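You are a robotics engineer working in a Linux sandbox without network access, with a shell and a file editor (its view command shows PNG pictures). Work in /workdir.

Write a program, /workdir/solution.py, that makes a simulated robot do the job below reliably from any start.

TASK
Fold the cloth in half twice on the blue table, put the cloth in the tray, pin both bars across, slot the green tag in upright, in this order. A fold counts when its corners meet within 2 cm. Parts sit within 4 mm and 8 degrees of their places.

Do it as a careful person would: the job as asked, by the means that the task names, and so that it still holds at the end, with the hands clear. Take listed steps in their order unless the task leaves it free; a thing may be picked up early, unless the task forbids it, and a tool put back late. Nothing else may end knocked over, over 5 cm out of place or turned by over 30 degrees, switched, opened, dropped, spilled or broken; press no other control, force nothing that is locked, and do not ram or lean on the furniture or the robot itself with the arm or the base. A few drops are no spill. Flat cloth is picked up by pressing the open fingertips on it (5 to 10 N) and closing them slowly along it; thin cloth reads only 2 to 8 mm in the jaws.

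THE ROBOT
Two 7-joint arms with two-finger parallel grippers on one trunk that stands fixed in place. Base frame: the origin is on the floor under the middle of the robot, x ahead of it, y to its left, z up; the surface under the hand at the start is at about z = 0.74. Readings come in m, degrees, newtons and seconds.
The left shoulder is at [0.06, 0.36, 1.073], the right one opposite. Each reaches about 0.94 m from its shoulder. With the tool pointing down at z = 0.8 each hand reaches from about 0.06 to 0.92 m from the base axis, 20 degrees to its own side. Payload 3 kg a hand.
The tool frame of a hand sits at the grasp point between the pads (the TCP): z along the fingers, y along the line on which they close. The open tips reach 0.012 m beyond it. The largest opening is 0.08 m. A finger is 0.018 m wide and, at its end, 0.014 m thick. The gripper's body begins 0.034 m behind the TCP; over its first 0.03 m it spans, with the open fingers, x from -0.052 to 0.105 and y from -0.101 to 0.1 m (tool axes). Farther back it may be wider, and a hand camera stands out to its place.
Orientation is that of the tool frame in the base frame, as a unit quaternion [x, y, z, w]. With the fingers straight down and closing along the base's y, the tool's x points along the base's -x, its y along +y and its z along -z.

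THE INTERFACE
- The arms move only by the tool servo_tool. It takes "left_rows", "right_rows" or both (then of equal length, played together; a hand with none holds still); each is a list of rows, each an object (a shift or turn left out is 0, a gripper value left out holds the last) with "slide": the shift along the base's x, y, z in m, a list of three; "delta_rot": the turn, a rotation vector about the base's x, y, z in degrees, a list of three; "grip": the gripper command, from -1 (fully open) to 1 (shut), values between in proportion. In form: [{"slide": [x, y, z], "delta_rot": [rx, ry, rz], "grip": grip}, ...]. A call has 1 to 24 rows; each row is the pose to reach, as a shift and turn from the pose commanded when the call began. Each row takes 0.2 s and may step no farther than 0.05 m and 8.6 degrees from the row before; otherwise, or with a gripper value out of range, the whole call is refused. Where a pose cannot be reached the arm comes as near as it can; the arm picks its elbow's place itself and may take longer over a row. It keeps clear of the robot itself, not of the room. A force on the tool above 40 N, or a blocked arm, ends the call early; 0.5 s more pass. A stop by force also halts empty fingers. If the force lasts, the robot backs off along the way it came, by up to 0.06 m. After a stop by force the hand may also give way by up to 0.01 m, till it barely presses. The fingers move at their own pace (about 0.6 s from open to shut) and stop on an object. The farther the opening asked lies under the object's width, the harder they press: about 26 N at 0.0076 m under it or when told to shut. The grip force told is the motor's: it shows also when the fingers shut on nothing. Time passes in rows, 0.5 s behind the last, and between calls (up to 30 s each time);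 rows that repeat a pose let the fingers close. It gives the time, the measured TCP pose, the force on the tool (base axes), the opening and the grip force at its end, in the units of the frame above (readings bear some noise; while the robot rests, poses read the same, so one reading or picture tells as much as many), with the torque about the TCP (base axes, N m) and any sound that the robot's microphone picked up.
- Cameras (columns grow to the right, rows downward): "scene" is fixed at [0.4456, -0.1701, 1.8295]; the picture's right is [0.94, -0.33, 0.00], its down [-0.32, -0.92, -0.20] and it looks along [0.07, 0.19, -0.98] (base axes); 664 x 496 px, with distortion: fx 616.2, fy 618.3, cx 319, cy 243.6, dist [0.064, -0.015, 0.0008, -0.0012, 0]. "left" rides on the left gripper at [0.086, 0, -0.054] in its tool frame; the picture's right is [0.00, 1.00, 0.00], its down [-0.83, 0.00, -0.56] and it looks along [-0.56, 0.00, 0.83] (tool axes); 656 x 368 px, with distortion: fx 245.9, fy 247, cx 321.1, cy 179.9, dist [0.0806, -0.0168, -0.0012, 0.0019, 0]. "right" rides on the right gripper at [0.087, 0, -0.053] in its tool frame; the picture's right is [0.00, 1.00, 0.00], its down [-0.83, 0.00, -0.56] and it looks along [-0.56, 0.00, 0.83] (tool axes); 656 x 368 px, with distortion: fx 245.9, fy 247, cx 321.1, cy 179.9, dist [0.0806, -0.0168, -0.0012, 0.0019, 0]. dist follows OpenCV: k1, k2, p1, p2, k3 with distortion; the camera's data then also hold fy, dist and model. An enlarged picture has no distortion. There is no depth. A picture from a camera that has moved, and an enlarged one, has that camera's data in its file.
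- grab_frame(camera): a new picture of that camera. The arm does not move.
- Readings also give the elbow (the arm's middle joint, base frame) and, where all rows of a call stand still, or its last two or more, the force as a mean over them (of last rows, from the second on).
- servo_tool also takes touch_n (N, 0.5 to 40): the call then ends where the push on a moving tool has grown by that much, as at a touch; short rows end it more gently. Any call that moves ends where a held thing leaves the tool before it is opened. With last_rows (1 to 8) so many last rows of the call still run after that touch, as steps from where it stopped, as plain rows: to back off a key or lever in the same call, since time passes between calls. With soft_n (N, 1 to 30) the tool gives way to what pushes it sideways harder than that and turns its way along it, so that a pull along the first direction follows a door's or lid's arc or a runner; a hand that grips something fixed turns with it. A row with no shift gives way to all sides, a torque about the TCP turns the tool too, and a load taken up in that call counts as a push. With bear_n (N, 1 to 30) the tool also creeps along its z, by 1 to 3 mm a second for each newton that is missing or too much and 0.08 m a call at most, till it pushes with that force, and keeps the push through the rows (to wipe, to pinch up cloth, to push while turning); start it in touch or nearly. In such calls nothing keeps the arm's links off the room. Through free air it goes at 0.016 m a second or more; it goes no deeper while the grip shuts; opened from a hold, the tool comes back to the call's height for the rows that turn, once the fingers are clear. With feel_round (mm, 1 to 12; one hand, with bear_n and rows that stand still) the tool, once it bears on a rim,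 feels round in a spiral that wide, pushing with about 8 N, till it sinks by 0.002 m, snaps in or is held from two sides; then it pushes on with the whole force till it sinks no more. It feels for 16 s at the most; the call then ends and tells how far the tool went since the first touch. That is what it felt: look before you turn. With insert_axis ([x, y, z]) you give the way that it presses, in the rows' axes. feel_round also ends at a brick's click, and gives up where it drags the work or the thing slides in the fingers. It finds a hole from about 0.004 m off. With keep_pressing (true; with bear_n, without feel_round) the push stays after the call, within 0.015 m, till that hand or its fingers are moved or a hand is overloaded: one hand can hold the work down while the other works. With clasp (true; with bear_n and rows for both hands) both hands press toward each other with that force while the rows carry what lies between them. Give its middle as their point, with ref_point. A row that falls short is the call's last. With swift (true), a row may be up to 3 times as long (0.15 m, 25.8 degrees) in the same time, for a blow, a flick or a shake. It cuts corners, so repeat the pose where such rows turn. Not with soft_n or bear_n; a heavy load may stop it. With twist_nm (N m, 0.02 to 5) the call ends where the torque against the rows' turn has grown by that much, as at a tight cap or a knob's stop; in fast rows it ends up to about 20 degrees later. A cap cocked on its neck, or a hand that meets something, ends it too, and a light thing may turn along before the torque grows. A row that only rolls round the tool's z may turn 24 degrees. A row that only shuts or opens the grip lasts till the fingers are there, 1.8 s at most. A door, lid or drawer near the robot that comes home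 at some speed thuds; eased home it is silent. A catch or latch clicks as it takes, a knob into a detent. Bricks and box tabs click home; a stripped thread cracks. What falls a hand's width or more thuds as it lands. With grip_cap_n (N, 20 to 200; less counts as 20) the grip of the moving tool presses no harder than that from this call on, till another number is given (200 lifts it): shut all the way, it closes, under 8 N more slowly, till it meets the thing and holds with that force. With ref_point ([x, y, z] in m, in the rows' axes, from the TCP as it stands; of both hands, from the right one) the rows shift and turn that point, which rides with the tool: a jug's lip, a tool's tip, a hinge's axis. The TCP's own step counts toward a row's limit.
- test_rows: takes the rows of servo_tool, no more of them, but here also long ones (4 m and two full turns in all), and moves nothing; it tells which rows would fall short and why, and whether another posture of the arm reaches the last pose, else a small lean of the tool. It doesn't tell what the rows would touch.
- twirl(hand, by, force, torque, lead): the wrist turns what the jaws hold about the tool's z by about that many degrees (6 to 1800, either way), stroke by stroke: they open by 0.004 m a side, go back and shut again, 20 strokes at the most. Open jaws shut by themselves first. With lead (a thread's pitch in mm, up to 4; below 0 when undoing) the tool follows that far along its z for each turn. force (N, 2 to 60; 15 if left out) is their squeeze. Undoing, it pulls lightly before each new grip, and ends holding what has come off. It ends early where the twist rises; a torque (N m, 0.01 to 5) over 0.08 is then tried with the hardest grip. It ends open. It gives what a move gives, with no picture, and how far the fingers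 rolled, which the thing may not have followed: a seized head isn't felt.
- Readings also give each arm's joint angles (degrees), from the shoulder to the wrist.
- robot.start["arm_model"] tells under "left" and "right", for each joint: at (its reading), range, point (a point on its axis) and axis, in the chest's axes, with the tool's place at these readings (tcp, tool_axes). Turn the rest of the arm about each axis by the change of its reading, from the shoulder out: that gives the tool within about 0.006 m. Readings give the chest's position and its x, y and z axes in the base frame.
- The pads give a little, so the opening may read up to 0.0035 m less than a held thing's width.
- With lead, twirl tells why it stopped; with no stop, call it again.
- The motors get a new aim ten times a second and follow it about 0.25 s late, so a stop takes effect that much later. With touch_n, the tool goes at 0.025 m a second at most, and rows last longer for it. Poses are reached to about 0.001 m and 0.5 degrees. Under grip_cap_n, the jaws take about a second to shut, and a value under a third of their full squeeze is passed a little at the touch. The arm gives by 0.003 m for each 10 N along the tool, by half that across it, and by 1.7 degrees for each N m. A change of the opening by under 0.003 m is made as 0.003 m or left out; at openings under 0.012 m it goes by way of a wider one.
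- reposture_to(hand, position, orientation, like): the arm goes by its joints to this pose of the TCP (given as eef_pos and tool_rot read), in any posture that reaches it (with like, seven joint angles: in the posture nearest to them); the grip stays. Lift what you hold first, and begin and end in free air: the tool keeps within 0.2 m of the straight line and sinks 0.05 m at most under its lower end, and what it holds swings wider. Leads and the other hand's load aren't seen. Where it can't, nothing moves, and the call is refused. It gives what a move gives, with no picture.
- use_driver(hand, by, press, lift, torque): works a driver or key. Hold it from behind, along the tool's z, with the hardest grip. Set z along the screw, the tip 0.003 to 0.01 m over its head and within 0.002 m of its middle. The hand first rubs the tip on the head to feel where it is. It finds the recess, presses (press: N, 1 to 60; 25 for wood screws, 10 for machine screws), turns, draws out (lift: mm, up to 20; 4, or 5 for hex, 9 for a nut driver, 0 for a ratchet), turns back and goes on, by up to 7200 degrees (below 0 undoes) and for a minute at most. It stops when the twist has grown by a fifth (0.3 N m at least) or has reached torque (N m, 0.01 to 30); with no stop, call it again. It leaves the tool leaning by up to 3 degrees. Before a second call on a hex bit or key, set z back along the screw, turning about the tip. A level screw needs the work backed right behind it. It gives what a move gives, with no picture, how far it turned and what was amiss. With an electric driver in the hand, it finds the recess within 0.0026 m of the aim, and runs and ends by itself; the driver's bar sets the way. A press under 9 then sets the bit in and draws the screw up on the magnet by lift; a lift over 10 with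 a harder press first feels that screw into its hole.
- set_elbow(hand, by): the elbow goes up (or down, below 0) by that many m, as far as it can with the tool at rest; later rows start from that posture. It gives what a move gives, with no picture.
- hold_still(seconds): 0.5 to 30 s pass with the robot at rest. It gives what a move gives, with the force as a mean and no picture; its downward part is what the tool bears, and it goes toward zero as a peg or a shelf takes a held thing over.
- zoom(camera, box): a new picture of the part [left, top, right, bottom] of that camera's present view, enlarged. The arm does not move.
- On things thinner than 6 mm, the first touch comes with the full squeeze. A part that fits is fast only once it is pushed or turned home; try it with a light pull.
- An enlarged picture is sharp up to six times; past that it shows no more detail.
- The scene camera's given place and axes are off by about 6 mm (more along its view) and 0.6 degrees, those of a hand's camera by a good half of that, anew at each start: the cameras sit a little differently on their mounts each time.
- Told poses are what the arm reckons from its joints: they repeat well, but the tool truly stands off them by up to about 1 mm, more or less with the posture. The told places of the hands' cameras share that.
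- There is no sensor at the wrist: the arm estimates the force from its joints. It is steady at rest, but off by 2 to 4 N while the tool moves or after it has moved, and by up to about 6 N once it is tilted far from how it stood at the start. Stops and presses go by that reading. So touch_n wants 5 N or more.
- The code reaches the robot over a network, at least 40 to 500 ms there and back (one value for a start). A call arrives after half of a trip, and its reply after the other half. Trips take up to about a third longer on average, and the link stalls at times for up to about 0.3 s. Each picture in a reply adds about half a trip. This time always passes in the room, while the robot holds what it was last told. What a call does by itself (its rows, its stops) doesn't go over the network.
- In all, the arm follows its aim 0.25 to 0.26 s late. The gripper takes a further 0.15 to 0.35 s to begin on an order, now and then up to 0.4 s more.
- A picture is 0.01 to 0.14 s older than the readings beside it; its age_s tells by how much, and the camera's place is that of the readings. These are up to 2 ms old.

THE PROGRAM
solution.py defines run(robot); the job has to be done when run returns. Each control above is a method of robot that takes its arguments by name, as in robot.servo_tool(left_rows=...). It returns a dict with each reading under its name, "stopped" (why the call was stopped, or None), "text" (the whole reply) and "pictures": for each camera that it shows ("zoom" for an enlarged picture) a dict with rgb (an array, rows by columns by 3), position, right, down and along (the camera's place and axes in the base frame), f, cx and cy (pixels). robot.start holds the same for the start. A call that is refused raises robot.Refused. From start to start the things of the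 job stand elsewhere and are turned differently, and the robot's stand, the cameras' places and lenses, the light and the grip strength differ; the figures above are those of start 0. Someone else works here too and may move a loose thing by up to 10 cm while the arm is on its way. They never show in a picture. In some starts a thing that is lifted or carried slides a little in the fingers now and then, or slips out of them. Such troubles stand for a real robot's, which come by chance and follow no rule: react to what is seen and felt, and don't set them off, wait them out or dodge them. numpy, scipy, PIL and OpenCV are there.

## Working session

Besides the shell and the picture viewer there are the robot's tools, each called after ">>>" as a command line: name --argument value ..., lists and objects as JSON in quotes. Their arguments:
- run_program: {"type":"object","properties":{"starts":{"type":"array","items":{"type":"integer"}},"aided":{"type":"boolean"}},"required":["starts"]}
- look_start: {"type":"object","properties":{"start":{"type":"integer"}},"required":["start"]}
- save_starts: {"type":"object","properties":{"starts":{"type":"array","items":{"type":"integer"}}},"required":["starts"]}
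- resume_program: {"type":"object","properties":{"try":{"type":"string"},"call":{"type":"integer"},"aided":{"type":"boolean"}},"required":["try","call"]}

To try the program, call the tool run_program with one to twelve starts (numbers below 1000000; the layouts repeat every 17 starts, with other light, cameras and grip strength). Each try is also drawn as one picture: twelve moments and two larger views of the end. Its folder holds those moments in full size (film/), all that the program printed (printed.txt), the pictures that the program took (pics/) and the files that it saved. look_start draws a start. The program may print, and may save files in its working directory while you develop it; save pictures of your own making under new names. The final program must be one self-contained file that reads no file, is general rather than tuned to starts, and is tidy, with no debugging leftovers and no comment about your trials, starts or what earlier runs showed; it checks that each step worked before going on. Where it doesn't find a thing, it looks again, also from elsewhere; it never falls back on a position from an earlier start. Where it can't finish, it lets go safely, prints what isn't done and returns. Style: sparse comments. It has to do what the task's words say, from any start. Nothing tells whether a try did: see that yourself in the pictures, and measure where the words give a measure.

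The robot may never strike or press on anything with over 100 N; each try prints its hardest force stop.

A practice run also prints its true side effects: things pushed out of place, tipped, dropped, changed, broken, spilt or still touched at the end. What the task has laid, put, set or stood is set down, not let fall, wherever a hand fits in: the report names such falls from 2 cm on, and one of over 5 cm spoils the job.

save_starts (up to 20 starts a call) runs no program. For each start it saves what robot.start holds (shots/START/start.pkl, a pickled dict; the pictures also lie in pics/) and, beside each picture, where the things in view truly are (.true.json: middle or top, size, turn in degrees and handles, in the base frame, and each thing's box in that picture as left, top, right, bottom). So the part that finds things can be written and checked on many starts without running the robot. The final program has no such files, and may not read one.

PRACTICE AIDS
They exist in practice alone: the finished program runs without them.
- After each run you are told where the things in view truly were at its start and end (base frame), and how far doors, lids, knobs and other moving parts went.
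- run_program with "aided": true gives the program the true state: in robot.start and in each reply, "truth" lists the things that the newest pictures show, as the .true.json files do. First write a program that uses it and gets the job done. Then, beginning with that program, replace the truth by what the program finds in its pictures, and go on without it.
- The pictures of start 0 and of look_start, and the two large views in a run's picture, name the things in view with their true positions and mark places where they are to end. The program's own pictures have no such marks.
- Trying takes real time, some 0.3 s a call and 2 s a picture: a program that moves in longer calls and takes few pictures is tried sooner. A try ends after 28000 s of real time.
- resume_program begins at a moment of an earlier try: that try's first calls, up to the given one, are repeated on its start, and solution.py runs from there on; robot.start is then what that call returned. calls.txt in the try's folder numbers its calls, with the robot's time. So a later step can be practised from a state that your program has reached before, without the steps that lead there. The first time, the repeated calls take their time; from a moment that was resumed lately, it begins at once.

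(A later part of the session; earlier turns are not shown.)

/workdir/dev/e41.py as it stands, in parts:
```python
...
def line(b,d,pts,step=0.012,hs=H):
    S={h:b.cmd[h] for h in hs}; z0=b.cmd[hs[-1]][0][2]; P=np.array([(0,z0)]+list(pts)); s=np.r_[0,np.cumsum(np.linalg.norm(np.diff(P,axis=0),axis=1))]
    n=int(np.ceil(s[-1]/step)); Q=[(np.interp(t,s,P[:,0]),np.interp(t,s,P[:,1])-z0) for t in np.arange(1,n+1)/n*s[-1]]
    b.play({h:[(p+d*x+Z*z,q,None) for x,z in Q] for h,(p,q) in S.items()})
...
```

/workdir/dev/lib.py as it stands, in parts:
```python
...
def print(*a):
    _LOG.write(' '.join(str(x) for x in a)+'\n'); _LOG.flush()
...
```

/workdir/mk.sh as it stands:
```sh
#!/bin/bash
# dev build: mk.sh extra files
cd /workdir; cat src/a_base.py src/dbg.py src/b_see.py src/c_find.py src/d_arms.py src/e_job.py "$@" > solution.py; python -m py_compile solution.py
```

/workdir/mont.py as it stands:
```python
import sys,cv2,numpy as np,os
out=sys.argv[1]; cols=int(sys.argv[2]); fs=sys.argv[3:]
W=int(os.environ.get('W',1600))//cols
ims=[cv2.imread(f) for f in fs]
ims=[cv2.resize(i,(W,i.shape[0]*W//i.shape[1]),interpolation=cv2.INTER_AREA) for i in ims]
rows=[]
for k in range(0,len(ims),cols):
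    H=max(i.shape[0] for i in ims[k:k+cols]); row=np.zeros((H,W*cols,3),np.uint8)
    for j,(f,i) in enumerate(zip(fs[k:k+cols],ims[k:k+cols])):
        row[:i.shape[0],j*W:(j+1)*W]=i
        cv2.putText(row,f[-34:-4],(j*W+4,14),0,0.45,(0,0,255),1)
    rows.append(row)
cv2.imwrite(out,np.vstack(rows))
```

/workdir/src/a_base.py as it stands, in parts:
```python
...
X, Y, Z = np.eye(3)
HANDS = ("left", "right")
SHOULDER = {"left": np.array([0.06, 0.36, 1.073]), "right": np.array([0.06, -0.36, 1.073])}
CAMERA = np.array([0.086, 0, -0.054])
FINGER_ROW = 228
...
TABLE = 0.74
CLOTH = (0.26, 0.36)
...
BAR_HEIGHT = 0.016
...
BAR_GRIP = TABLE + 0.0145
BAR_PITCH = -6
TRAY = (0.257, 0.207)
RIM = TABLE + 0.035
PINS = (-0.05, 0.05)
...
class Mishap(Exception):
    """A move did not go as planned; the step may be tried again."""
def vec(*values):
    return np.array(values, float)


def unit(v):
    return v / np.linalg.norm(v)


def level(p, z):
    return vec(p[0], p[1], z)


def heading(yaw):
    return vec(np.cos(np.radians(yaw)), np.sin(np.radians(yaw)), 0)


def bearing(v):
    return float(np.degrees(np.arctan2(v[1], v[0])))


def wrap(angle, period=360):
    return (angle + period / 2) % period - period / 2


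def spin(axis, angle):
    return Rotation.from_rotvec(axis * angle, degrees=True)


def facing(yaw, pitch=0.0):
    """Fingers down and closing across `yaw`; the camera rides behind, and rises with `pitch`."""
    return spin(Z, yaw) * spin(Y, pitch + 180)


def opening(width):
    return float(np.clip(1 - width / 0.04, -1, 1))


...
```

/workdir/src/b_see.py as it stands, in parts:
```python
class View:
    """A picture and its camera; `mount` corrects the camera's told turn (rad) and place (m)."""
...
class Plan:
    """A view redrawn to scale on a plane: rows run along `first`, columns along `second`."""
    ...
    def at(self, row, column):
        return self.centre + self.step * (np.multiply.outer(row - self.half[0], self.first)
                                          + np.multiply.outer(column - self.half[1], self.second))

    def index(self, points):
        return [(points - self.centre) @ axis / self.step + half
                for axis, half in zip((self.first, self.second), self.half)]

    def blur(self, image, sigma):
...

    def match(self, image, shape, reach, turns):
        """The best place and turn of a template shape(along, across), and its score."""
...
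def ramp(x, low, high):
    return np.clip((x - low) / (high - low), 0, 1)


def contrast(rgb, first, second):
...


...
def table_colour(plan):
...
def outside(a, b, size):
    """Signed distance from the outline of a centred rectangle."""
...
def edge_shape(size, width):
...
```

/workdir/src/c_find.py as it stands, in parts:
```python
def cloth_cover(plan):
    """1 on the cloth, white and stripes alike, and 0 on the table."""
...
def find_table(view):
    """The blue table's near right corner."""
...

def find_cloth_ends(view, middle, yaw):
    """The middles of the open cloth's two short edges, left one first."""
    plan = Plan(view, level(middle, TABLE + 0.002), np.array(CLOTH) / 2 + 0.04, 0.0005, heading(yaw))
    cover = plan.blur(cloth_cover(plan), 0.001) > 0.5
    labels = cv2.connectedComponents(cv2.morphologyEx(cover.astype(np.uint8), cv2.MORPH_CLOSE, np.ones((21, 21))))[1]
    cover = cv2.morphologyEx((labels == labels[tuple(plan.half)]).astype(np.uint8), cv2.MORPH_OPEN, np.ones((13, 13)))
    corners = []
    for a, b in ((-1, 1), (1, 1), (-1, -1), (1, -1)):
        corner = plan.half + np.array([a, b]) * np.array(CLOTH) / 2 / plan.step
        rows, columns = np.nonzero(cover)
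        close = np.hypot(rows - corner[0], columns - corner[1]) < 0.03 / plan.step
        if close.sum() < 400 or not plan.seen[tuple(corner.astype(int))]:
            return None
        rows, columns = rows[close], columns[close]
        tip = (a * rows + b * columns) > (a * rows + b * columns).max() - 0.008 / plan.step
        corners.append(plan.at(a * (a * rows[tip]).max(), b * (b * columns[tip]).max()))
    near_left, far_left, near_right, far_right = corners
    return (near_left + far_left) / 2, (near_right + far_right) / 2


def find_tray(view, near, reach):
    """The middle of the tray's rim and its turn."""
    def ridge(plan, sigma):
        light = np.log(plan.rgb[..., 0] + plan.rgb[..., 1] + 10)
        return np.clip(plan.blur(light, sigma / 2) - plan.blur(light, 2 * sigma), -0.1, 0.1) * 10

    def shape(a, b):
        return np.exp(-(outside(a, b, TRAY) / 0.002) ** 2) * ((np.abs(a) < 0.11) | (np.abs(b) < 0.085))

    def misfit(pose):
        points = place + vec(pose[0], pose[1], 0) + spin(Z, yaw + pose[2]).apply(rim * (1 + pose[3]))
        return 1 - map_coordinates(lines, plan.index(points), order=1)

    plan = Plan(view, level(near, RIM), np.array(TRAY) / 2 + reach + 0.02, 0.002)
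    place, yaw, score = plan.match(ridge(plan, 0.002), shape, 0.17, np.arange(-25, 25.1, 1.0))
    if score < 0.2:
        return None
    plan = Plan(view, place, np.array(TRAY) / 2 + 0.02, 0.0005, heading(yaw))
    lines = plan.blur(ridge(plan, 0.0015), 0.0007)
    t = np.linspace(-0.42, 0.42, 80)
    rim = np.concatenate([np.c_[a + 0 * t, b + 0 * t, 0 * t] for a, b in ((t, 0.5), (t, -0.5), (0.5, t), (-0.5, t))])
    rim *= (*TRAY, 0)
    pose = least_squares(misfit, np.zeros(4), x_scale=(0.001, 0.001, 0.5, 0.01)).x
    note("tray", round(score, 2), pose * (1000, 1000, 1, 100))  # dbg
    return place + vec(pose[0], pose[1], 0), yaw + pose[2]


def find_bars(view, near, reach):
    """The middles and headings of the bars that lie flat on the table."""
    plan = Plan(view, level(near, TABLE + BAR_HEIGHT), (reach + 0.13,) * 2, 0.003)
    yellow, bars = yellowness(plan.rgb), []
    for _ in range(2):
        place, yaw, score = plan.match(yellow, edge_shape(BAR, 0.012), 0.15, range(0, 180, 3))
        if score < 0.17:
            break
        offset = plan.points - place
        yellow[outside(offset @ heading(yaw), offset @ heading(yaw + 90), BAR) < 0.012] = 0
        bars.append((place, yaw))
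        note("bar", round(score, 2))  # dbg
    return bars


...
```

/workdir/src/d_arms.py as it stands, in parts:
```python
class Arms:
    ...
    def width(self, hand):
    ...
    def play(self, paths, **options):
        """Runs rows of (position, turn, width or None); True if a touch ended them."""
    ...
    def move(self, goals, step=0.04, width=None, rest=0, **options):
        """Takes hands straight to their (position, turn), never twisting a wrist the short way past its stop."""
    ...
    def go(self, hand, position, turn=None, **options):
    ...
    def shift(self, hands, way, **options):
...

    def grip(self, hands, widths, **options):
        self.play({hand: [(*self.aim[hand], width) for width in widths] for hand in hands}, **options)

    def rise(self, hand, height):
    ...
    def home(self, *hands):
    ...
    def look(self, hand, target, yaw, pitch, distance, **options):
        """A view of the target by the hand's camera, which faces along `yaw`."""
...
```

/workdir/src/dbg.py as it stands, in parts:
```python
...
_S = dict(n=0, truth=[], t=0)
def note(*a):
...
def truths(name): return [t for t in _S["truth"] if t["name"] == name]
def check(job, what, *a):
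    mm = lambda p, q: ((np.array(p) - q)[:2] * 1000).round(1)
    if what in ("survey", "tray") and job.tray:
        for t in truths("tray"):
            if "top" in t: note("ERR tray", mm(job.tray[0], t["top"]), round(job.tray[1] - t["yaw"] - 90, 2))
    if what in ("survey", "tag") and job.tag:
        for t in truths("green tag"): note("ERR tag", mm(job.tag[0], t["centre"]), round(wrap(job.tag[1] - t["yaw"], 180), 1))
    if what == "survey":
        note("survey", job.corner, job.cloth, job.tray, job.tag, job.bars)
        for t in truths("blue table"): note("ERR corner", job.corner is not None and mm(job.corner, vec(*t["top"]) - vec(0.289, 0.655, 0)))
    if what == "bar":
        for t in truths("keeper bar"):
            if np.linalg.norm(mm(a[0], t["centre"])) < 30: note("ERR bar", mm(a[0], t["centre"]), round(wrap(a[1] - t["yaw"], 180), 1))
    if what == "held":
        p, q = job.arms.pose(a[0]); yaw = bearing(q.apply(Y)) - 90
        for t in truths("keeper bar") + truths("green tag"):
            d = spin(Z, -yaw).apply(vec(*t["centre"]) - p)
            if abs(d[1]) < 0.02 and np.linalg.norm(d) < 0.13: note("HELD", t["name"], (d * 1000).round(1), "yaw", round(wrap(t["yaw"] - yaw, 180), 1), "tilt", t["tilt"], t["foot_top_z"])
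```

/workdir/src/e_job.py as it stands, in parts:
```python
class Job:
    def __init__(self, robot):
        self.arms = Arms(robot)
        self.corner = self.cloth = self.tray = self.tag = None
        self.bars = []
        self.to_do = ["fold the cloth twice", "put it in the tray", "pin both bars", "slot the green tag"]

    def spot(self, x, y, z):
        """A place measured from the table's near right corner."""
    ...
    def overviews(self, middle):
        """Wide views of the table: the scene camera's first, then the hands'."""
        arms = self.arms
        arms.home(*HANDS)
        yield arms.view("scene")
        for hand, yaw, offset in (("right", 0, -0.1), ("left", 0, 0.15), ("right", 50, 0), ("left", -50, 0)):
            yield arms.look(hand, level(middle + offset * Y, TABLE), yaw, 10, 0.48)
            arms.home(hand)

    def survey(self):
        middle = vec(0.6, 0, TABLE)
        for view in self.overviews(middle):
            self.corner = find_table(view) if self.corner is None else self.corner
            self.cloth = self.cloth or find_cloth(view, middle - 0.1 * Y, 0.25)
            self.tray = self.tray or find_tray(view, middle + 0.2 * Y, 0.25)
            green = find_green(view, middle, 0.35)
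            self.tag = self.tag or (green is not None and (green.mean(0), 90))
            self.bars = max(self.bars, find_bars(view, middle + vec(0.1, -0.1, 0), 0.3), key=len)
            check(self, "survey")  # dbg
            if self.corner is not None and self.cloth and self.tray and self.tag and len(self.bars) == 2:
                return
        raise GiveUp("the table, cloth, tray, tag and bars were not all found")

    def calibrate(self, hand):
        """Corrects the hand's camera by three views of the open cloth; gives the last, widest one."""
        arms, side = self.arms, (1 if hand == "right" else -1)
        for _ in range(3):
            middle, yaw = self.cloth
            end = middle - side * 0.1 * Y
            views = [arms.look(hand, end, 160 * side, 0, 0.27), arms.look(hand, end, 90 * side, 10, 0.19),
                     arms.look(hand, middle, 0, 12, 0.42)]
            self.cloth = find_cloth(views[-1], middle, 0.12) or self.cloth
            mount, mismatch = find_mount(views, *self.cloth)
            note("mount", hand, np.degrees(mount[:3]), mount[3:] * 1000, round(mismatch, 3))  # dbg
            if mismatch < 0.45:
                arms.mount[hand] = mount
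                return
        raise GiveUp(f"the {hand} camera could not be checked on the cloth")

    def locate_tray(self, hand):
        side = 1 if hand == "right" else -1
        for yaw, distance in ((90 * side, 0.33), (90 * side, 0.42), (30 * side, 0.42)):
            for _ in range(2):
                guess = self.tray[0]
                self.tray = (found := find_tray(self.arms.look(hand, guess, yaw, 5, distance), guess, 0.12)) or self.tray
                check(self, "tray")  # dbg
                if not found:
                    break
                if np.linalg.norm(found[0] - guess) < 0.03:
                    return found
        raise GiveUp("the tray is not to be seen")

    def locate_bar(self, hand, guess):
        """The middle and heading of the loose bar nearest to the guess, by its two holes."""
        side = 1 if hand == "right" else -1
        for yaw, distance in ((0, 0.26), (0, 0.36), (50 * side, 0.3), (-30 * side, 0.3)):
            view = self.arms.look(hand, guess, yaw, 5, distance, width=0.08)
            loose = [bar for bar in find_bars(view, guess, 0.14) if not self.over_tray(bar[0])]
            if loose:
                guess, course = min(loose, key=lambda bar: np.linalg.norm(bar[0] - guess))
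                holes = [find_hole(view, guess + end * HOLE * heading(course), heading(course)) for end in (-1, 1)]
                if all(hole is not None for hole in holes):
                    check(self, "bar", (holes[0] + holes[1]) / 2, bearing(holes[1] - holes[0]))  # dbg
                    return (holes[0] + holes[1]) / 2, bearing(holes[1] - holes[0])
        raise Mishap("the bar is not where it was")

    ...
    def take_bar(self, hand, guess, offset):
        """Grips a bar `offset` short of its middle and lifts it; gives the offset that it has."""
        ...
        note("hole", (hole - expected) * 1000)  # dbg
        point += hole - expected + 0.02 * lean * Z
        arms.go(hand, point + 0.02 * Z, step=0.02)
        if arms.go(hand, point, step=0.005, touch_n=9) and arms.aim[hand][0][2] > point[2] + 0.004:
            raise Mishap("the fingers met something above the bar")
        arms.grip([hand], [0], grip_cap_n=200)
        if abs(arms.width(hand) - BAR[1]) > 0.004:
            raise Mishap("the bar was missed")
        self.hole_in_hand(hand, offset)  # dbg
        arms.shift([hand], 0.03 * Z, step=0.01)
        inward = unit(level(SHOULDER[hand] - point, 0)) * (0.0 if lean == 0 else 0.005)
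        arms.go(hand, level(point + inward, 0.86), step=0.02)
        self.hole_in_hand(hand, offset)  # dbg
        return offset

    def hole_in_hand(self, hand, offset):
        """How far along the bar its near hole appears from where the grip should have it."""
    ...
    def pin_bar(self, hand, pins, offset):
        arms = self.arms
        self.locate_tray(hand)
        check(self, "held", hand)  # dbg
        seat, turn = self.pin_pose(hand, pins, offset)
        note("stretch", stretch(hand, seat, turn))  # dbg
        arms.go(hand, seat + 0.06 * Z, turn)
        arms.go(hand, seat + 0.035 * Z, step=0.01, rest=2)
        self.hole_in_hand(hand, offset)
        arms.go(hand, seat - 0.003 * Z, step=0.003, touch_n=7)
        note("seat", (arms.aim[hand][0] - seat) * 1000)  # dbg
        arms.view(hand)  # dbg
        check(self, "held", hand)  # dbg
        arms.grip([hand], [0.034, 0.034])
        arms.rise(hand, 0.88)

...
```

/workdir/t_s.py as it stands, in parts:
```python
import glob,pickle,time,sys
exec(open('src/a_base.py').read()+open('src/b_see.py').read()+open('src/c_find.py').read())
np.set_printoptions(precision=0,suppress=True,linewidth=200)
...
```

```bash
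cd /workdir; python - <<'E'
import re
s=open('src/c_find.py').read()
a=s.index('def find_tray'); b=s.index('def find_bars')
new='''def find_tray(view, near, reach):
    """The middle of the tray's rim and its turn: first by its grey outline, then by the rim's bright line."""
    def rim_line(a, b):
        return np.exp(-(outside(a, b, TRAY) / 0.002) ** 2) * ((np.abs(a) < 0.11) | (np.abs(b) < 0.085))

    def misfit(pose):
        points = place + vec(pose[0], pose[1], 0) + spin(Z, yaw + pose[2]).apply(rim * (1 + pose[3]))
        return 1 - map_coordinates(lines, plan.index(points), order=1)

    plan = Plan(view, level(near, RIM), np.array(TRAY) / 2 + reach + 0.02, 0.002)
    tint = contrast(plan.rgb, 2, 0) / max(contrast(table_colour(plan), 2, 0), 0.05)
    grey = (1 - ramp(tint, 0.35, 0.75)) * (1 - cloth_cover(plan))
    place, yaw, score = plan.match(grey - 0.5, edge_shape(TRAY, 0.008), 0.18, range(-36, 37, 2))
    if score < 0.17:
        return None
    s0 = score  # dbg
    plan = Plan(view, place, np.array(TRAY) / 2 + 0.02, 0.001, heading(yaw))
    light = np.log(plan.rgb[..., 0] + plan.rgb[..., 1] + 10)
    lines = np.clip(plan.blur(light, 0.001) - plan.blur(light, 0.003), -0.1, 0.1) * 10
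    place, yaw, score = plan.match(lines, rim_line, 0.145, np.arange(-2, 2.1, 0.5))
    t = np.linspace(-0.42, 0.42, 80)
    rim = np.concatenate([np.c_[a + 0 * t, b + 0 * t, 0 * t] for a, b in ((t, 0.5), (t, -0.5), (0.5, t), (-0.5, t))])
    rim *= (*TRAY, 0)
    pose = least_squares(misfit, np.zeros(4), x_scale=(0.001, 0.001, 0.5, 0.01)).x
    note("tray", round(s0, 2), round(score, 2), pose * (1000, 1000, 1, 100))  # dbg
    return place + vec(pose[0], pose[1], 0), yaw + pose[2]


'''
open('src/c_find.py','w').write(s[:a]+new+s[b:])
E
cat > t_tray.py <<'E'
import glob,pickle,time,sys
exec(open('src/a_base.py').read()+open('src/b_see.py').read()+open('src/c_find.py').read())
np.set_printoptions(precision=1,suppress=True,linewidth=200)
N=[]; note=lambda *a: N.append(a[1:3])
def load(f):
    P=pickle.load(open(f,'rb'))
    if P.get('rgb') is None: P['rgb']=cv2.imread(f[:-4]+'.png')[:,:,::-1]
    return P
for f in sorted(glob.glob('runs/064_*/0*_[lrs].pkl')):
    P=load(f); T=[t for t in P['truth'] if t['name']=='tray' and 'top' in t]
    if not T: continue
    T=T[0]; c=level(T['top'],RIM); h={'l':'left','r':'right'}.get(f[-5])
    v=View(P,P['mount'],P['widths'][h]) if h else View(P)
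    if h and (np.linalg.norm((v.eye-c)[:2])>0.2 or v.eye[2]<1.0): continue
    if h and not P['mount'].any(): continue
    N.clear(); t=time.time(); r=find_tray(v,c+vec(.04,-.05,0),.12)
    print(f[14:-4],r and ((r[0]-c)[:2]*1000,round(float(r[1]),1)),N,'%.1f'%(time.time()-t))
E
python t_tray.py 2>&1 | sed 's/np.float64//g;s/array//g' | paste - - | cut -c1-200
```

```text
101/001_s (([-4.1,  0. ]), -0.5) [(0.33, 0.69)] 0.4	102/001_s (([-5.2, -7. ]), 0.9) [(0.33, 0.68)] 0.3
102/012_r (([-1.1, -1.8]), 0.3) [(0.32, 0.6)] 0.3	102/022_r (([-0.5, -1.8]), 0.4) [(0.31, 0.58)] 0.3
102/029_l (([ 1.1, -0.9]), -0.0) [(0.36, 0.62)] 0.3	102/032_s (([-5.7, -6.3]), 0.8) [(0.3, 0.61)] 0.3
103/001_s (([ -6.6, -10.3]), 0.2) [(0.32, 0.6)] 0.3	103/012_r (([-0.8, -0.7]), 0.1) [(0.2, 0.55)] 0.3
103/019_r (([ 0.3, -0. ]), -0.0) [(0.26, 0.54)] 0.3	103/026_l (([1.2, 0.7]), -0.6) [(0.34, 0.59)] 0.3
103/029_s (([-7. , -9.9]), -0.0) [(0.35, 0.5)] 0.3	104/001_s (([10.6, 10.7]), -1.0) [(0.34, 0.66)] 0.3
104/012_r (([0., 1.]), 0.0) [(0.33, 0.61)] 0.3	104/019_r (([-0.,  1.]), 0.1) [(0.34, 0.71)] 0.3
104/026_r (([0.4, 1. ]), 0.0) [(0.33, 0.63)] 0.3	104/029_s (([10. , 10.7]), -1.2) [(0.31, 0.54)] 0.3
105/001_s (([  9.2, -10. ]), 0.3) [(0.34, 0.67)] 0.3	106/001_s (([ -4.5, -16.7]), -0.8) [(0.35, 0.39)] 0.3
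107/001_s (([ -0.7, -10. ]), 0.1) [(0.29, 0.65)] 0.3	107/012_r (([-0.4,  2.6]), -0.4) [(0.33, 0.56)] 0.3
107/019_r (([-0.5,  2.6]), -0.8) [(0.33, 0.56)] 0.3	107/026_l (([0.1, 0.2]), -0.5) [(0.31, 0.58)] 0.3
107/029_s (([-0.9, -9.6]), 0.4) [(0.27, 0.57)] 0.4	108/001_s (([-12.9,  -6.7]), 0.1) [(0.37, 0.7)] 0.3
109/001_s (([-7.1,  6.5]), -0.6) [(0.37, 0.67)] 0.3	110/001_s (([11.5,  3. ]), 0.1) [(0.27, 0.55)] 0.3
110/012_r (([0.5, 0.6]), -0.0) [(0.32, 0.57)] 0.3	110/019_r (([0.1, 0.7]), 0.0) [(0.31, 0.57)] 0.3
110/026_r (([0.2, 0.8]), 0.0) [(0.33, 0.59)] 0.3	110/029_s (([12.1,  3.3]), 0.1) [(0.24, 0.51)] 0.3
```

```bash
cd /workdir; grep -h -A7 "^def swing" dev/*.py | head -12; sed -i 's/if score < 0.17:\n        return None\n    s0/XX/' src/c_find.py; python - <<'E'
s=open('/workdir/src/c_find.py').read()
s=s.replace('''    if score < 0.17:
        return None
    s0 = score  # dbg
''','''    if score < 0.14:
        return None
    s0 = score  # dbg
''').replace('''np.arange(-2, 2.1, 0.5))
''','''np.arange(-2, 2.1, 0.5))
    if score < 0.25:
        return None
''')
open('/workdir/src/c_find.py','w').write(s)
E
cat > t_tab.py <<'E'
import glob,pickle,time,sys
exec(open('src/a_base.py').read()+open('src/b_see.py').read()+open('src/c_find.py').read())
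np.set_printoptions(precision=1,suppress=True,linewidth=200)
N=[]; note=lambda *a: N.append(a[1:3])
def load(f):
    P=pickle.load(open(f,'rb'))
    if P.get('rgb') is None: P['rgb']=cv2.imread(f[:-4]+'.png')[:,:,::-1]
    return P
for d in sorted(glob.glob('runs/064_*')):
    fs=sorted(glob.glob(d+'/0*_r.pkl'))
    if len(fs)<5: continue
    Ps=[load(f) for f in fs[:8]]; i=[k for k,P in enumerate(Ps) if P['mount'].any()][0]
    P=Ps[i-1]; v=View(P,Ps[i]['mount'],0.08); T=[t for t in load(d+'/001_s.pkl')['truth'] if t['name']=='blue table'][0]
    c=vec(*T['top'])-vec(0.289,0.655,0); k=np.array([t for t in P['truth'] if t['name']=='cloth'][0]['corners'])
    print(fs[i-1],(find_table(v)-c)*1000)
    plan=Plan(v,c+vec(.15,.15,0),(0.25,0.25),0.001); cv2.imwrite('view/t_%s.png'%d[-3:],cv2.drawMarker(np.clip(plan.rgb,0,255).astype(np.uint8)[:,:,::-1].copy(),(100,100),(0,0,255))[::-1,::-1])
E
python t_tab.py; python mont.py view/a.png 3 view/t_1??.png
```

```text
def swing(b,m2,yaw,speed=0.025,turn=5,hold=2):
    m=(b.cmd['left'][0]+b.cmd['right'][0])/2; n=max(3,int(1.57*max(np.linalg.norm(m2-m)/speed,abs(yaw)/turn))+1)
    ts=list(0.5-0.5*np.cos(np.pi*np.arange(1,n+1)/n))+[1]*hold; W=[rigid(b,m,rz(yaw*t),m+(m2-m)*t) for t in ts]
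    b.play({h:[(*w[h],None) for w in W] for h in H})
runs/064_start102/007_r.pkl [-11. -11.   0.]
runs/064_start103/007_r.pkl [-11. -11.   0.]
runs/064_start104/007_r.pkl [-10.  -7.   0.]
runs/064_start106/007_r.pkl [-11. -12.   0.]
runs/064_start107/007_r.pkl [-11.  -6.   0.]
runs/064_start110/007_r.pkl [-11.  -9.   0.]
```

View /workdir/view/a.png

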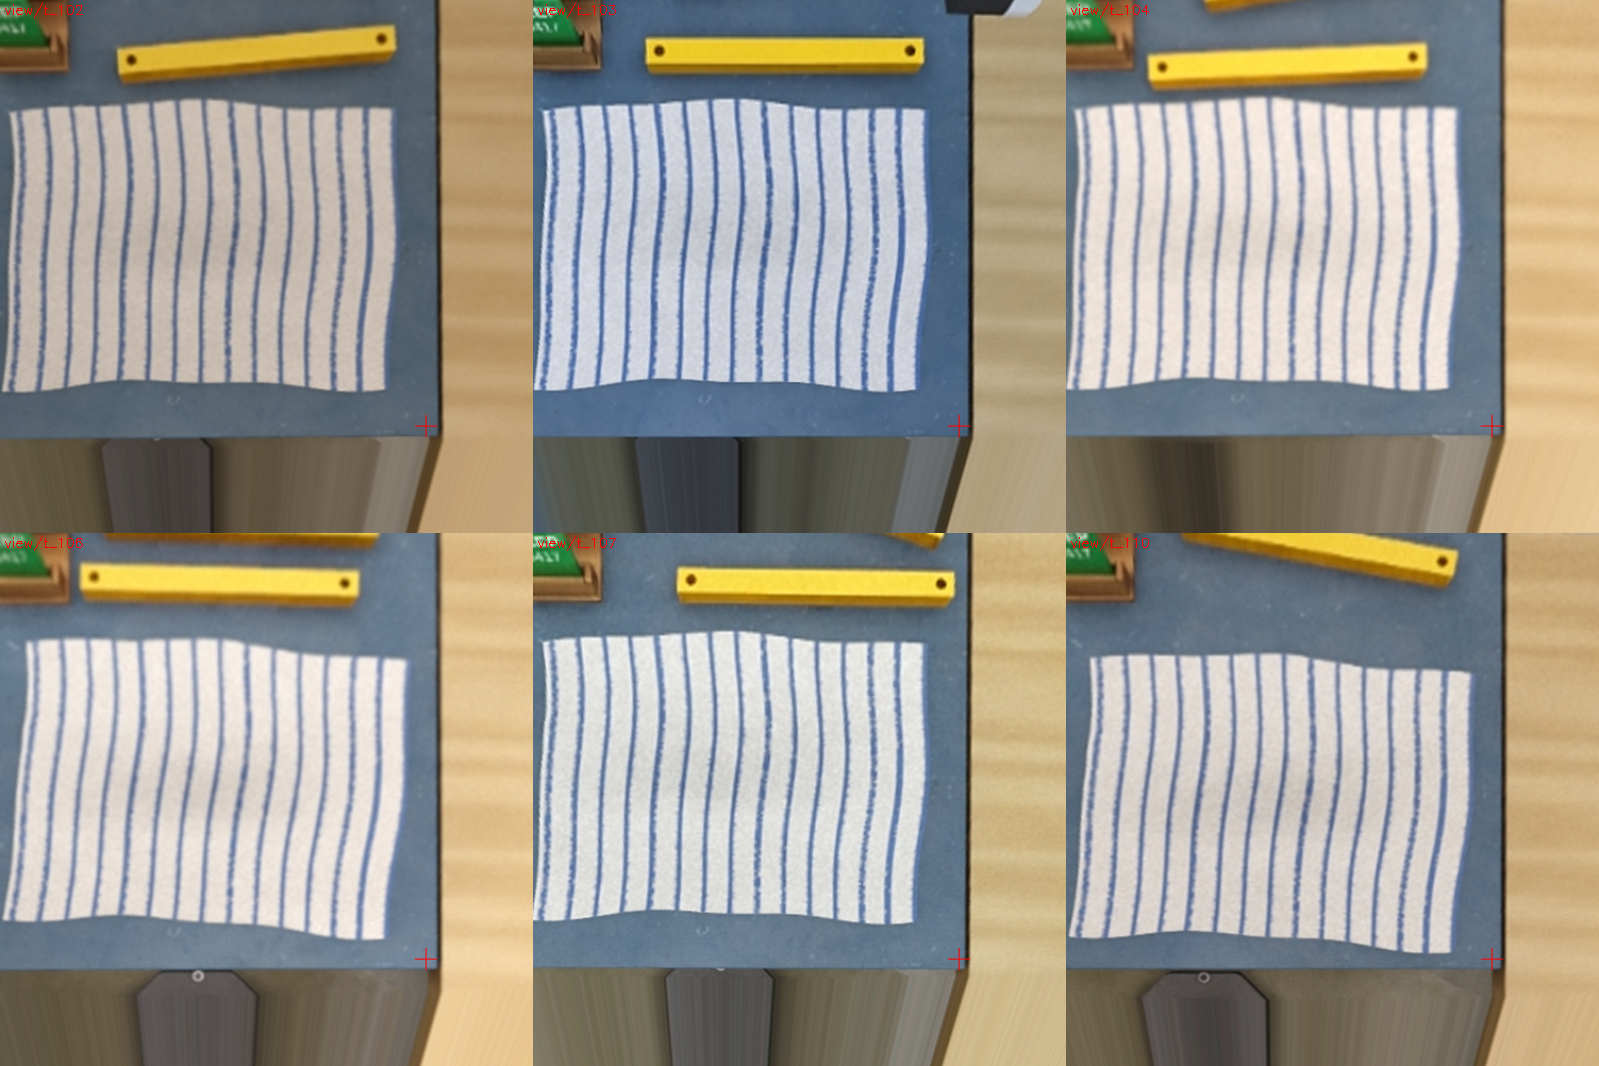

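```bash
cd /workdir; cp -r src src_bak1; python - <<'E'
s=open('src/a_base.py').read()
s=s.replace('''HANDS = ("left", "right")
''','''HANDS = ("left", "right")
SIDE = {"left": 1, "right": -1}
''')
s=s.replace('''TRAY = (0.257, 0.207)
''','''ROD_GRIP = 0.085
SURPLUS = 0.037
HANG = 0.168 + SURPLUS / 2
TRAY = (0.257, 0.207)
''')
s=s.replace('''def opening(width):''','''def opposed(hand, course, pitch):
    """The turn with which the hands face each other, the right one looking along `course`."""
    return facing(course - 180 * (hand == "left"), pitch)


def opening(width):''')
open('src/a_base.py','w').write(s)

s=open('src/c_find.py').read()
a=s.index('def find_cloth_ends'); b=s.index('def find_tray')
s=s[:a]+'''def find_cloth_end(view, near, outward, width):
    """The middle of the short edge of a flat piece of cloth, and the distance between its corners."""
    plan = Plan(view, level(near, TABLE + 0.002), (0.05, width / 2 + 0.04), 0.0005, outward)
    cover = (plan.blur(cloth_cover(plan), 0.001) > 0.5).astype(np.uint8)
    labels = cv2.connectedComponents(cv2.morphologyEx(cover, cv2.MORPH_CLOSE, np.ones((21, 21))))[1]
    cover = (labels > 0) & (labels == labels[20, plan.half[1]])
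    rows, columns = np.nonzero(cv2.morphologyEx(cover.astype(np.uint8), cv2.MORPH_OPEN, np.ones((13, 13))))
    corners = []
    for side in (-1, 1):
        column = plan.half[1] + side * width / 2 / plan.step
        reach = rows + side * columns
        if not len(reach):
            return None
        tip = reach > reach.max() - 0.008 / plan.step
        corner = rows[tip].max(), side * (side * columns[tip]).max()
        if np.hypot(corner[0] - plan.half[0], corner[1] - column) > 0.03 / plan.step or not plan.seen[corner]:
            return None
        corners.append(plan.at(*corner))
    return (corners[0] + corners[1]) / 2, np.linalg.norm(corners[0] - corners[1])


'''+s[b:]
open('src/c_find.py','w').write(s)

s=open('src/d_arms.py').read()
s=s.replace('''    def grip(self, hands''','''    def trace(self, hands, offsets, step=0.012):
        """Shifts hands at an even pace through a chain of offsets from where they are."""
        chain = np.array([np.zeros(3), *offsets])
        way = np.r_[0, np.cumsum(np.linalg.norm(np.diff(chain, axis=0), axis=1))]
        marks = np.linspace(0, way[-1], int(np.ceil(way[-1] / step)) + 1)[1:]
        points = np.transpose([np.interp(marks, way, part) for part in chain.T])
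        self.play({hand: [(self.aim[hand][0] + point, self.aim[hand][1], None) for point in points] for hand in hands})

    def between(self):
        return (self.aim["left"][0] + self.aim["right"][0]) / 2

    def swing(self, middle, course, step=0.02, pace=4):
        """Carries what both hands hold, gently, till the line from right to left runs along `course`."""
        start = self.between()
        angle = wrap(course - bearing(self.aim["left"][0] - start))
        count = int(np.pi / 2 * max(np.linalg.norm(middle - start) / step, abs(angle) / pace, 2))
        shares = list(0.5 - 0.5 * np.cos(np.linspace(0, np.pi, count + 2)[1:])) + [1, 1]
        self.play({hand: [(start + t * (middle - start) + spin(Z, t * angle).apply(position - start),
                           spin(Z, t * angle) * turn, None) for t in shares]
                   for hand, (position, turn) in self.aim.items()})

    def grip(self, hands''')
open('src/d_arms.py','w').write(s)

s=open('src/e_job.py').read()
s=s.replace('''            if self.corner is not None and self.cloth and self.tray and self.tag and len(self.bars) == 2:
                return
''','''            if self.corner is not None and self.cloth and self.tray and self.tag and len(self.bars) == 2:
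                return
''')
s=s.replace('''        """Corrects the hand's camera by three views of the open cloth; gives the last, widest one."""
        arms, side = self.arms, (1 if hand == "right" else -1)
''','''        """Corrects the hand's camera by three views of the open cloth; gives the last, widest one."""
        arms, side = self.arms, -SIDE[hand]
''').replace('''arms.look(hand, middle, 0, 12, 0.42)]''','''arms.look(hand, middle - 0.02 * X, 0, 8, 0.42)]''').replace('''                arms.mount[hand] = mount
                return
''','''                arms.mount[hand] = mount
                return views[-1]
''')
s=s.replace('''    def locate_tray(self''','''    def prepare(self):
        arms = self.arms
        self.survey()
        arms.home(*HANDS)
        self.calibrate("left")
        self.locate_tray("left")
        arms.home("left")
        view = self.calibrate("right")
        corner = find_table(view)
        self.corner = self.corner if corner is None else corner
        self.bars = max(find_bars(view, self.spot(0.38, 0.2, TABLE), 0.2), self.bars, key=len)
        self.bars.sort(key=lambda bar: bar[0][0])
        check(self, "survey")  # dbg

    def cloth_ends(self, middle, course, width):
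        """The middles of the cloth's short edges, each seen by the hand above it; None unless both show."""
        self.arms.move({hand: (level(middle + SIDE[hand] * 0.15 * heading(course), 0.86), opposed(hand, course, 5))
                        for hand in HANDS}, width=0.08, rest=1)
        ends = {}
        for hand in HANDS:
            outward = SIDE[hand] * heading(course)
            ends[hand] = find_cloth_end(self.arms.view(hand), middle + CLOTH[1] / 2 * outward, outward, width)
            check(self, "end", hand, ends[hand])  # dbg
        return ends if all(ends.values()) else None

    def holds_cloth(self):
        return all(0.001 < self.arms.width(hand) < 0.012 for hand in HANDS)

    def pinch_midline(self, pitch):
        arms = self.arms
        ends = self.cloth_ends(self.cloth[0], self.cloth[1] + 90, CLOTH[0])
        if not ends:
            raise Mishap("the cloth is not where it was")
        along = unit(ends["left"][0] - ends["right"][0])
        arms.move({hand: (level(ends[hand][0] - SIDE[hand] * 0.03 * along, TABLE + 0.022),
                          opposed(hand, bearing(along), pitch)) for hand in HANDS}, step=0.025, width=0.04)
        for hand in HANDS:
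            arms.shift([hand], -0.014 * Z, step=0.002, touch_n=5)
        arms.grip(HANDS, [0.04] * 2 + list(np.linspace(0.04, 0, 9)) + [0] * 2, bear_n=5, grip_cap_n=40)
        if not self.holds_cloth():
            raise Mishap("the cloth was missed")

    def drape(self, height):
        """Lays the hanging cloth down from its hems to its fold, and lets go; gives the fold's middle."""
        arms = self.arms
        arms.play({hand: [(position - 0.15 * t * X + (height - position[2]) * t ** 1.3 * Z, turn, None)
                          for t in np.linspace(0.05, 1, 20)] for hand, (position, turn) in arms.aim.items()})
        self.grasps = dict(arms.aim)
        arms.grip(HANDS, [0.04, 0.04])
        arms.shift(HANDS, 0.1 * Z, step=0.025)

    def fold_lengthwise(self):
        arms = self.arms
        self.pinch_midline(5)
        arms.shift(HANDS, 0.13 * Z, step=0.012)
        arms.swing(self.spot(0.33, 0.22, 0.88), 90, pace=3)
        self.drape(TABLE + 0.02)
        strip(self, "fold1")  # dbg

    def lay_out_rod(self):
        arms = self.arms
        arms.go("left", self.spot(0.15, 0.55, 0.95))
        self.take_bar("right", self.bars[0][0], 0)
        place = self.spot(0.045, 0.22, BAR_GRIP)
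        arms.go("right", place + 0.04 * Z, facing(0, BAR_PITCH), step=0.03)
        arms.go("right", place + 0.0005 * Z, step=0.012)
        arms.grip(["right"], [0.05])
        arms.rise("right", 0.86)
        self.rod = self.locate_bar("right", level(place, TABLE + BAR_HEIGHT), 90)

    def drape_over_rod(self):
        arms = self.arms
        middle = (self.grasps["left"][0] + self.grasps["right"][0]) / 2
        self.cloth_ends(middle + 0.06 * X, 90, CLOTH[0] / 2)
        grasps = {hand: (level(position + 0.005 * X, TABLE + 0.0155), turn)
                  for hand, (position, turn) in self.grasps.items()}
        arms.move({hand: (position + 0.06 * Z, turn) for hand, (position, turn) in grasps.items()}, width=0.05)
        arms.move(grasps, step=0.02)
        arms.grip(HANDS, np.linspace(0.05, 0, 7), grip_cap_n=40)
        arms.trace(HANDS, [0.1 * t * X + 0.125 * (1 - (1 - t) ** 1.3) * Z for t in np.linspace(0.1, 1, 10)], 0.013)
        arms.swing(level(self.rod[0] + vec(0.14, -SURPLUS / 2, 0), 0.885), 90)
        strip(self, "hang1")  # dbg
        self.drape(TABLE + 0.022)
        strip(self, "over")  # dbg
        self.cloth_ends(arms.between() + 0.06 * X, 90, CLOTH[0] / 2)

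    def clamp(self, span):
        """The left hand grips the rod through the cloth that hangs on it."""
        arms = self.arms
        position, turn = arms.aim["right"]
        course = bearing(turn.apply(Y)) - 90
        point = position + span * heading(course) - 0.002 * Z
        arms.go("left", point + 0.03 * Z + 0.09 * heading(course), opposed("left", course, BAR_PITCH), width=0.06)
        arms.go("left", point + 0.03 * Z)
        arms.go("left", point, step=0.02)
        try:
            arms.grip(["left"], [0.04, 0.032, 0.028, 0], grip_cap_n=40)
        except Mishap:
            arms.aim["left"] = point, opposed("left", course, BAR_PITCH)
            arms.grip(["left"], [0], grip_cap_n=40)

    def lift_rod(self):
        arms = self.arms
        middle, course = self.rod[0], wrap(self.rod[1], 180)
        point = level(middle - ROD_GRIP * heading(course), BAR_GRIP + 0.001)
        arms.move({"left": (level(point + vec(0.22, 0.12, 0), 0.98), facing(-135)),
                   "right": (level(point - 0.06 * Y, 0.87), facing(30))}, width=0.046)
        arms.move({"left": (level(point + 0.24 * X, 0.985), facing(-180, BAR_PITCH)),
                   "right": (point + 0.05 * Z, facing(course, BAR_PITCH))})
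        arms.go("right", point, step=0.02)
        arms.grip(["right"], [0], grip_cap_n=200)
        arms.go("right", level(point, 0.965), step=0.012)
        self.clamp(0.14)
        say(self, "hang", True)  # dbg
        arms.swing(self.spot(0.07, 0.21, 0.964), 90, 0.025, 5)
        arms.reading = arms.robot.set_elbow(hand="right", by=0.3)

    def lay(self, floor, trim, *onward):
        """Lowers the rod till the hems touch, then draws it forward so that they lie down together."""
        height = self.arms.between()[2]
        touch = floor + 0.005 + HANG
        chain = [(0, touch), (trim, touch - 0.025), (trim + 0.088, 0.812), *onward]
        self.arms.trace(HANDS, [vec(x, 0, z - height) for x, z in chain])

    def settle(self):
        arms = self.arms
        poses = dict(arms.aim)
        self.lay(TABLE, 0.035)
        say(self, "settle")  # dbg
        arms.move({hand: (position + vec(0.09, 0, -0.085), turn) for hand, (position, turn) in poses.items()}, step=0.016)
        arms.move(poses, step=0.016, rest=3)
        say(self, "hang", True)  # dbg

    def fold_crosswise(self):
        arms = self.arms
        self.settle()
        self.hanging = dict(arms.aim)
        self.lay(TABLE, 0.025, (0.155, 0.78), (0.17, 0.763))
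        arms.grip(["left"], [0.05])
        arms.go("left", arms.aim["left"][0] + vec(0, 0.03, 0.1))
        say(self, "TABLE")  # dbg
        arms.look("left", level(arms.between() - 0.17 * X, TABLE), -90, 10, 0.2)

    def take_up_again(self):
        arms = self.arms
        position, turn = arms.aim["right"]
        arms.go("left", self.hanging["left"][0] + vec(0.05, 0.1, 0.03), self.hanging["left"][1])
        arms.go("right", level(position + 0.035 * X, 0.765), spin(Y, 27) * turn, step=0.006)
        arms.trace(["right"], [vec(x, 0, z - 0.765) for x, z in ((0.01, 0.79), (-0.03, 0.85), (-0.09, 0.92), (-0.13, 0.96))])
        arms.go("right", *self.hanging["right"], step=0.015)
        self.clamp(0.14)
        say(self, "hang", True)  # dbg
        self.settle()

    def put_in_tray(self):
        arms = self.arms
        middle, yaw = self.tray
        arms.swing(level(middle + vec(-0.103, 0.017 - 0.07, 0), 0.985), 90)
        say(self, "hang", True)  # dbg
        self.lay(TABLE + 0.004, 0.025, (0.128, 0.812))
        say(self, "tray")  # dbg
        arms.grip(["left"], [0.05])
        arms.go("left", arms.aim["left"][0] + vec(0, 0.03, 0.1))
        arms.look("left", level(middle - 0.05 * X, TABLE), -90, 10, 0.25)
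        arms.shift(["right"], -0.21 * Y, step=0.012)
        arms.look("left", level(middle, TABLE), -90, 10, 0.25)
        say(self, "TRAY")  # dbg
        arms.home("left")

    def locate_tray(self''')
s=s.replace('''    def locate_bar(self, hand, guess):''','''    def locate_bar(self, hand, guess, facing_yaw=0):''').replace('''((0, 0.26), (0, 0.36), (50 * side, 0.3), (-30 * side, 0.3))''','''((facing_yaw, 0.26), (facing_yaw, 0.36), (50 * side, 0.3), (-30 * side, 0.3))''')
s=s.replace('''        arms.go(hand, level(point + inward, 0.86), step=0.02)
        self.hole_in_hand(hand, offset)  # dbg
''','''''').replace('''        inward = unit(level(SHOULDER[hand] - point, 0)) * (0.0 if lean == 0 else 0.005)
''','').replace("arms.shift([hand], 0.03 * Z, step=0.01)","arms.shift([hand], 0.04 * Z, step=0.01)").replace('''        self.hole_in_hand(hand, offset)  # dbg
''','')
s=s.replace('''        arms = self.arms
        self.locate_tray(hand)
        check(self, "held", hand)  # dbg
''','''        arms = self.arms
''').replace('''        arms.go(hand, seat + 0.06 * Z, turn)
''','''        arms.rise(hand, seat[2] + 0.06)
        arms.go(hand, seat + 0.06 * Z, turn)
''')
s=s.replace("self.corner = self.cloth = self.tray = self.tag = None","self.corner = self.cloth = self.tray = self.tag = self.rod = self.grasps = self.hanging = None")
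open('src/e_job.py','w').write(s)

s=open('src/dbg.py').read()
s=s.replace("vec(*t[\"top\"]) - vec(0.289, 0.655, 0)","vec(*t[\"top\"]) - vec(0.299, 0.665, 0)")
s+='''    if what == "end":
        for t in truths("cloth"):
            k = np.array(t["own_corners"]); k = k[np.argsort(-SIDE[a[0]] * k[:, 1])[:2]]
            note("ERR end", a[0], a[1] and (mm(a[1][0], k.mean(0)), round(a[1][1] * 1000)), "true", (k * 1000).round().tolist())
def corners(job):
    for cam in ("left", "right", "scene"):
        job.arms.view(cam)
        for t in truths("cloth"): return np.array(t["own_corners"]), t
def strip(job, name):
    k, t = corners(job); m = job.arms.between(); i = np.argsort(-k[:, 1])
    note("REL %6s" % name, "L", ((k[0] - k[3]) * 1000).round(), "R", ((k[1] - k[2]) * 1000).round(), "from hands", ((k.mean(0) - m) * 1000).round(), "from rod", job.rod and ((k.mean(0) - job.rod[0]) * 1000).round(), "top", t["top_z"])
def say(job, name, hang=False):
    k, t = corners(job); l, r = job.arms.pose("left")[0], job.arms.pose("right")[0]
    u = heading(bearing(job.arms.pose("right")[1].apply(Y)) - 90); v = np.cross(Z, u)
    A = (k - r) @ np.array([u, v, Z]).T * 1000; C = A[:, 0]; L = -A[:, 2] if hang else A[:, 1]; f = lambda x, s: float(np.dot(x, s)) / 2
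    gap = max(np.linalg.norm(k[i] - k[j]) for i in range(4) for j in range(i)) * 1000
    note("REL %6s" % name, "splay %3.0f a %3.0f t %3.0f | delta %3.0f e %3.0f s %3.0f | u %.0f len %.0f" % (f(C, [1, -1, -1, 1]), f(C, [1, 1, -1, -1]), f(C, [1, -1, 1, -1]), f(L, [1, -1, -1, 1]), f(L, [-1, -1, 1, 1]), f(L, [1, -1, 1, -1]), C.mean(), L.mean()),
         "flare %.0f" % f(A[:, 1], [1, -1, -1, 1]) if hang else "GAP %.0f" % gap, "w %.1f %.1f" % (job.arms.width("left") * 1000, job.arms.width("right") * 1000), "top", t["top_z"], "pic", _S["n"])
class Counted:
    def __init__(s, robot): s.r = robot; s.n = 0; s.start = robot.start; s.Refused = robot.Refused; s.last = robot.start
    def __getattr__(s, name):
        def call(**k):
            s.n += 1; s.last = getattr(s.r, name)(**k); return s.last
        return call
def ckey(r): return "/workdir/ck/%.1f_%.4f_%.4f.pkl" % (r["time_s"], r["left_eef_pos"][0], r["right_eef_pos"][1])
def steps(robot, job, plan):
    import os
    first = 0
    if robot.start["time_s"] > 0:
        name, state, arms = pickle.load(open(ckey(robot.start), "rb")); first = [p[0] for p in plan].index(name)
        job.__dict__.update(state); job.arms.__dict__.update(arms); note("RESUMED", name)
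    for name, step in plan[first:]:
        if robot.n:
            pickle.dump((name, {k: v for k, v in job.__dict__.items() if k != "arms"}, {k: v for k, v in job.arms.__dict__.items() if k not in ("robot", "reading")}), open(ckey(robot.last), "wb"))
        note("STEP", name, "call", robot.n); step()
'''
open('src/dbg.py','w').write(s)
E
mkdir -p ck; cat > dev/r2.py <<'E'


def run(robot):
    robot = Counted(robot); job = Job(robot); arms = job.arms
    def bars():
        job.pin_bar("right", PINS[0], ROD_GRIP)
        job.pin_bar("right", PINS[1], job.take_bar("right", job.bars[1][0], 0.085))
    def end():
        arms.home(*HANDS); arms.view("scene"); say(job, "END")
        for t in truths("keeper bar") + truths("green tag") + truths("tray"): note("END", t)
    try:
        steps(robot, job, [(n, getattr(job, n)) for n in "prepare fold_lengthwise lay_out_rod drape_over_rod lift_rod fold_crosswise take_up_again put_in_tray".split()] + [("bars", bars), ("tag", job.slot_tag), ("end", end)])
    except Exception:
        import traceback; note("CRASH", traceback.format_exc()[-500:])
E
./mk.sh dev/r2.py; cat > lg.sh <<'E'
#!/bin/bash
# lg.sh runprefix [regex]
for d in /workdir/runs/$1*; do echo "== $(basename $d)"; grep -E "${2:-REL|STEP|MISHAP|CRASH|Mishap|GiveUp|Error|STOP [^s]|limit|left the}" $d/log.txt | sed 's/np.float64//g;s/array//g;s/  */ /g' | cut -c1-${W:-170}; done
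E
chmod +x lg.sh
```

```text
(no output)
```

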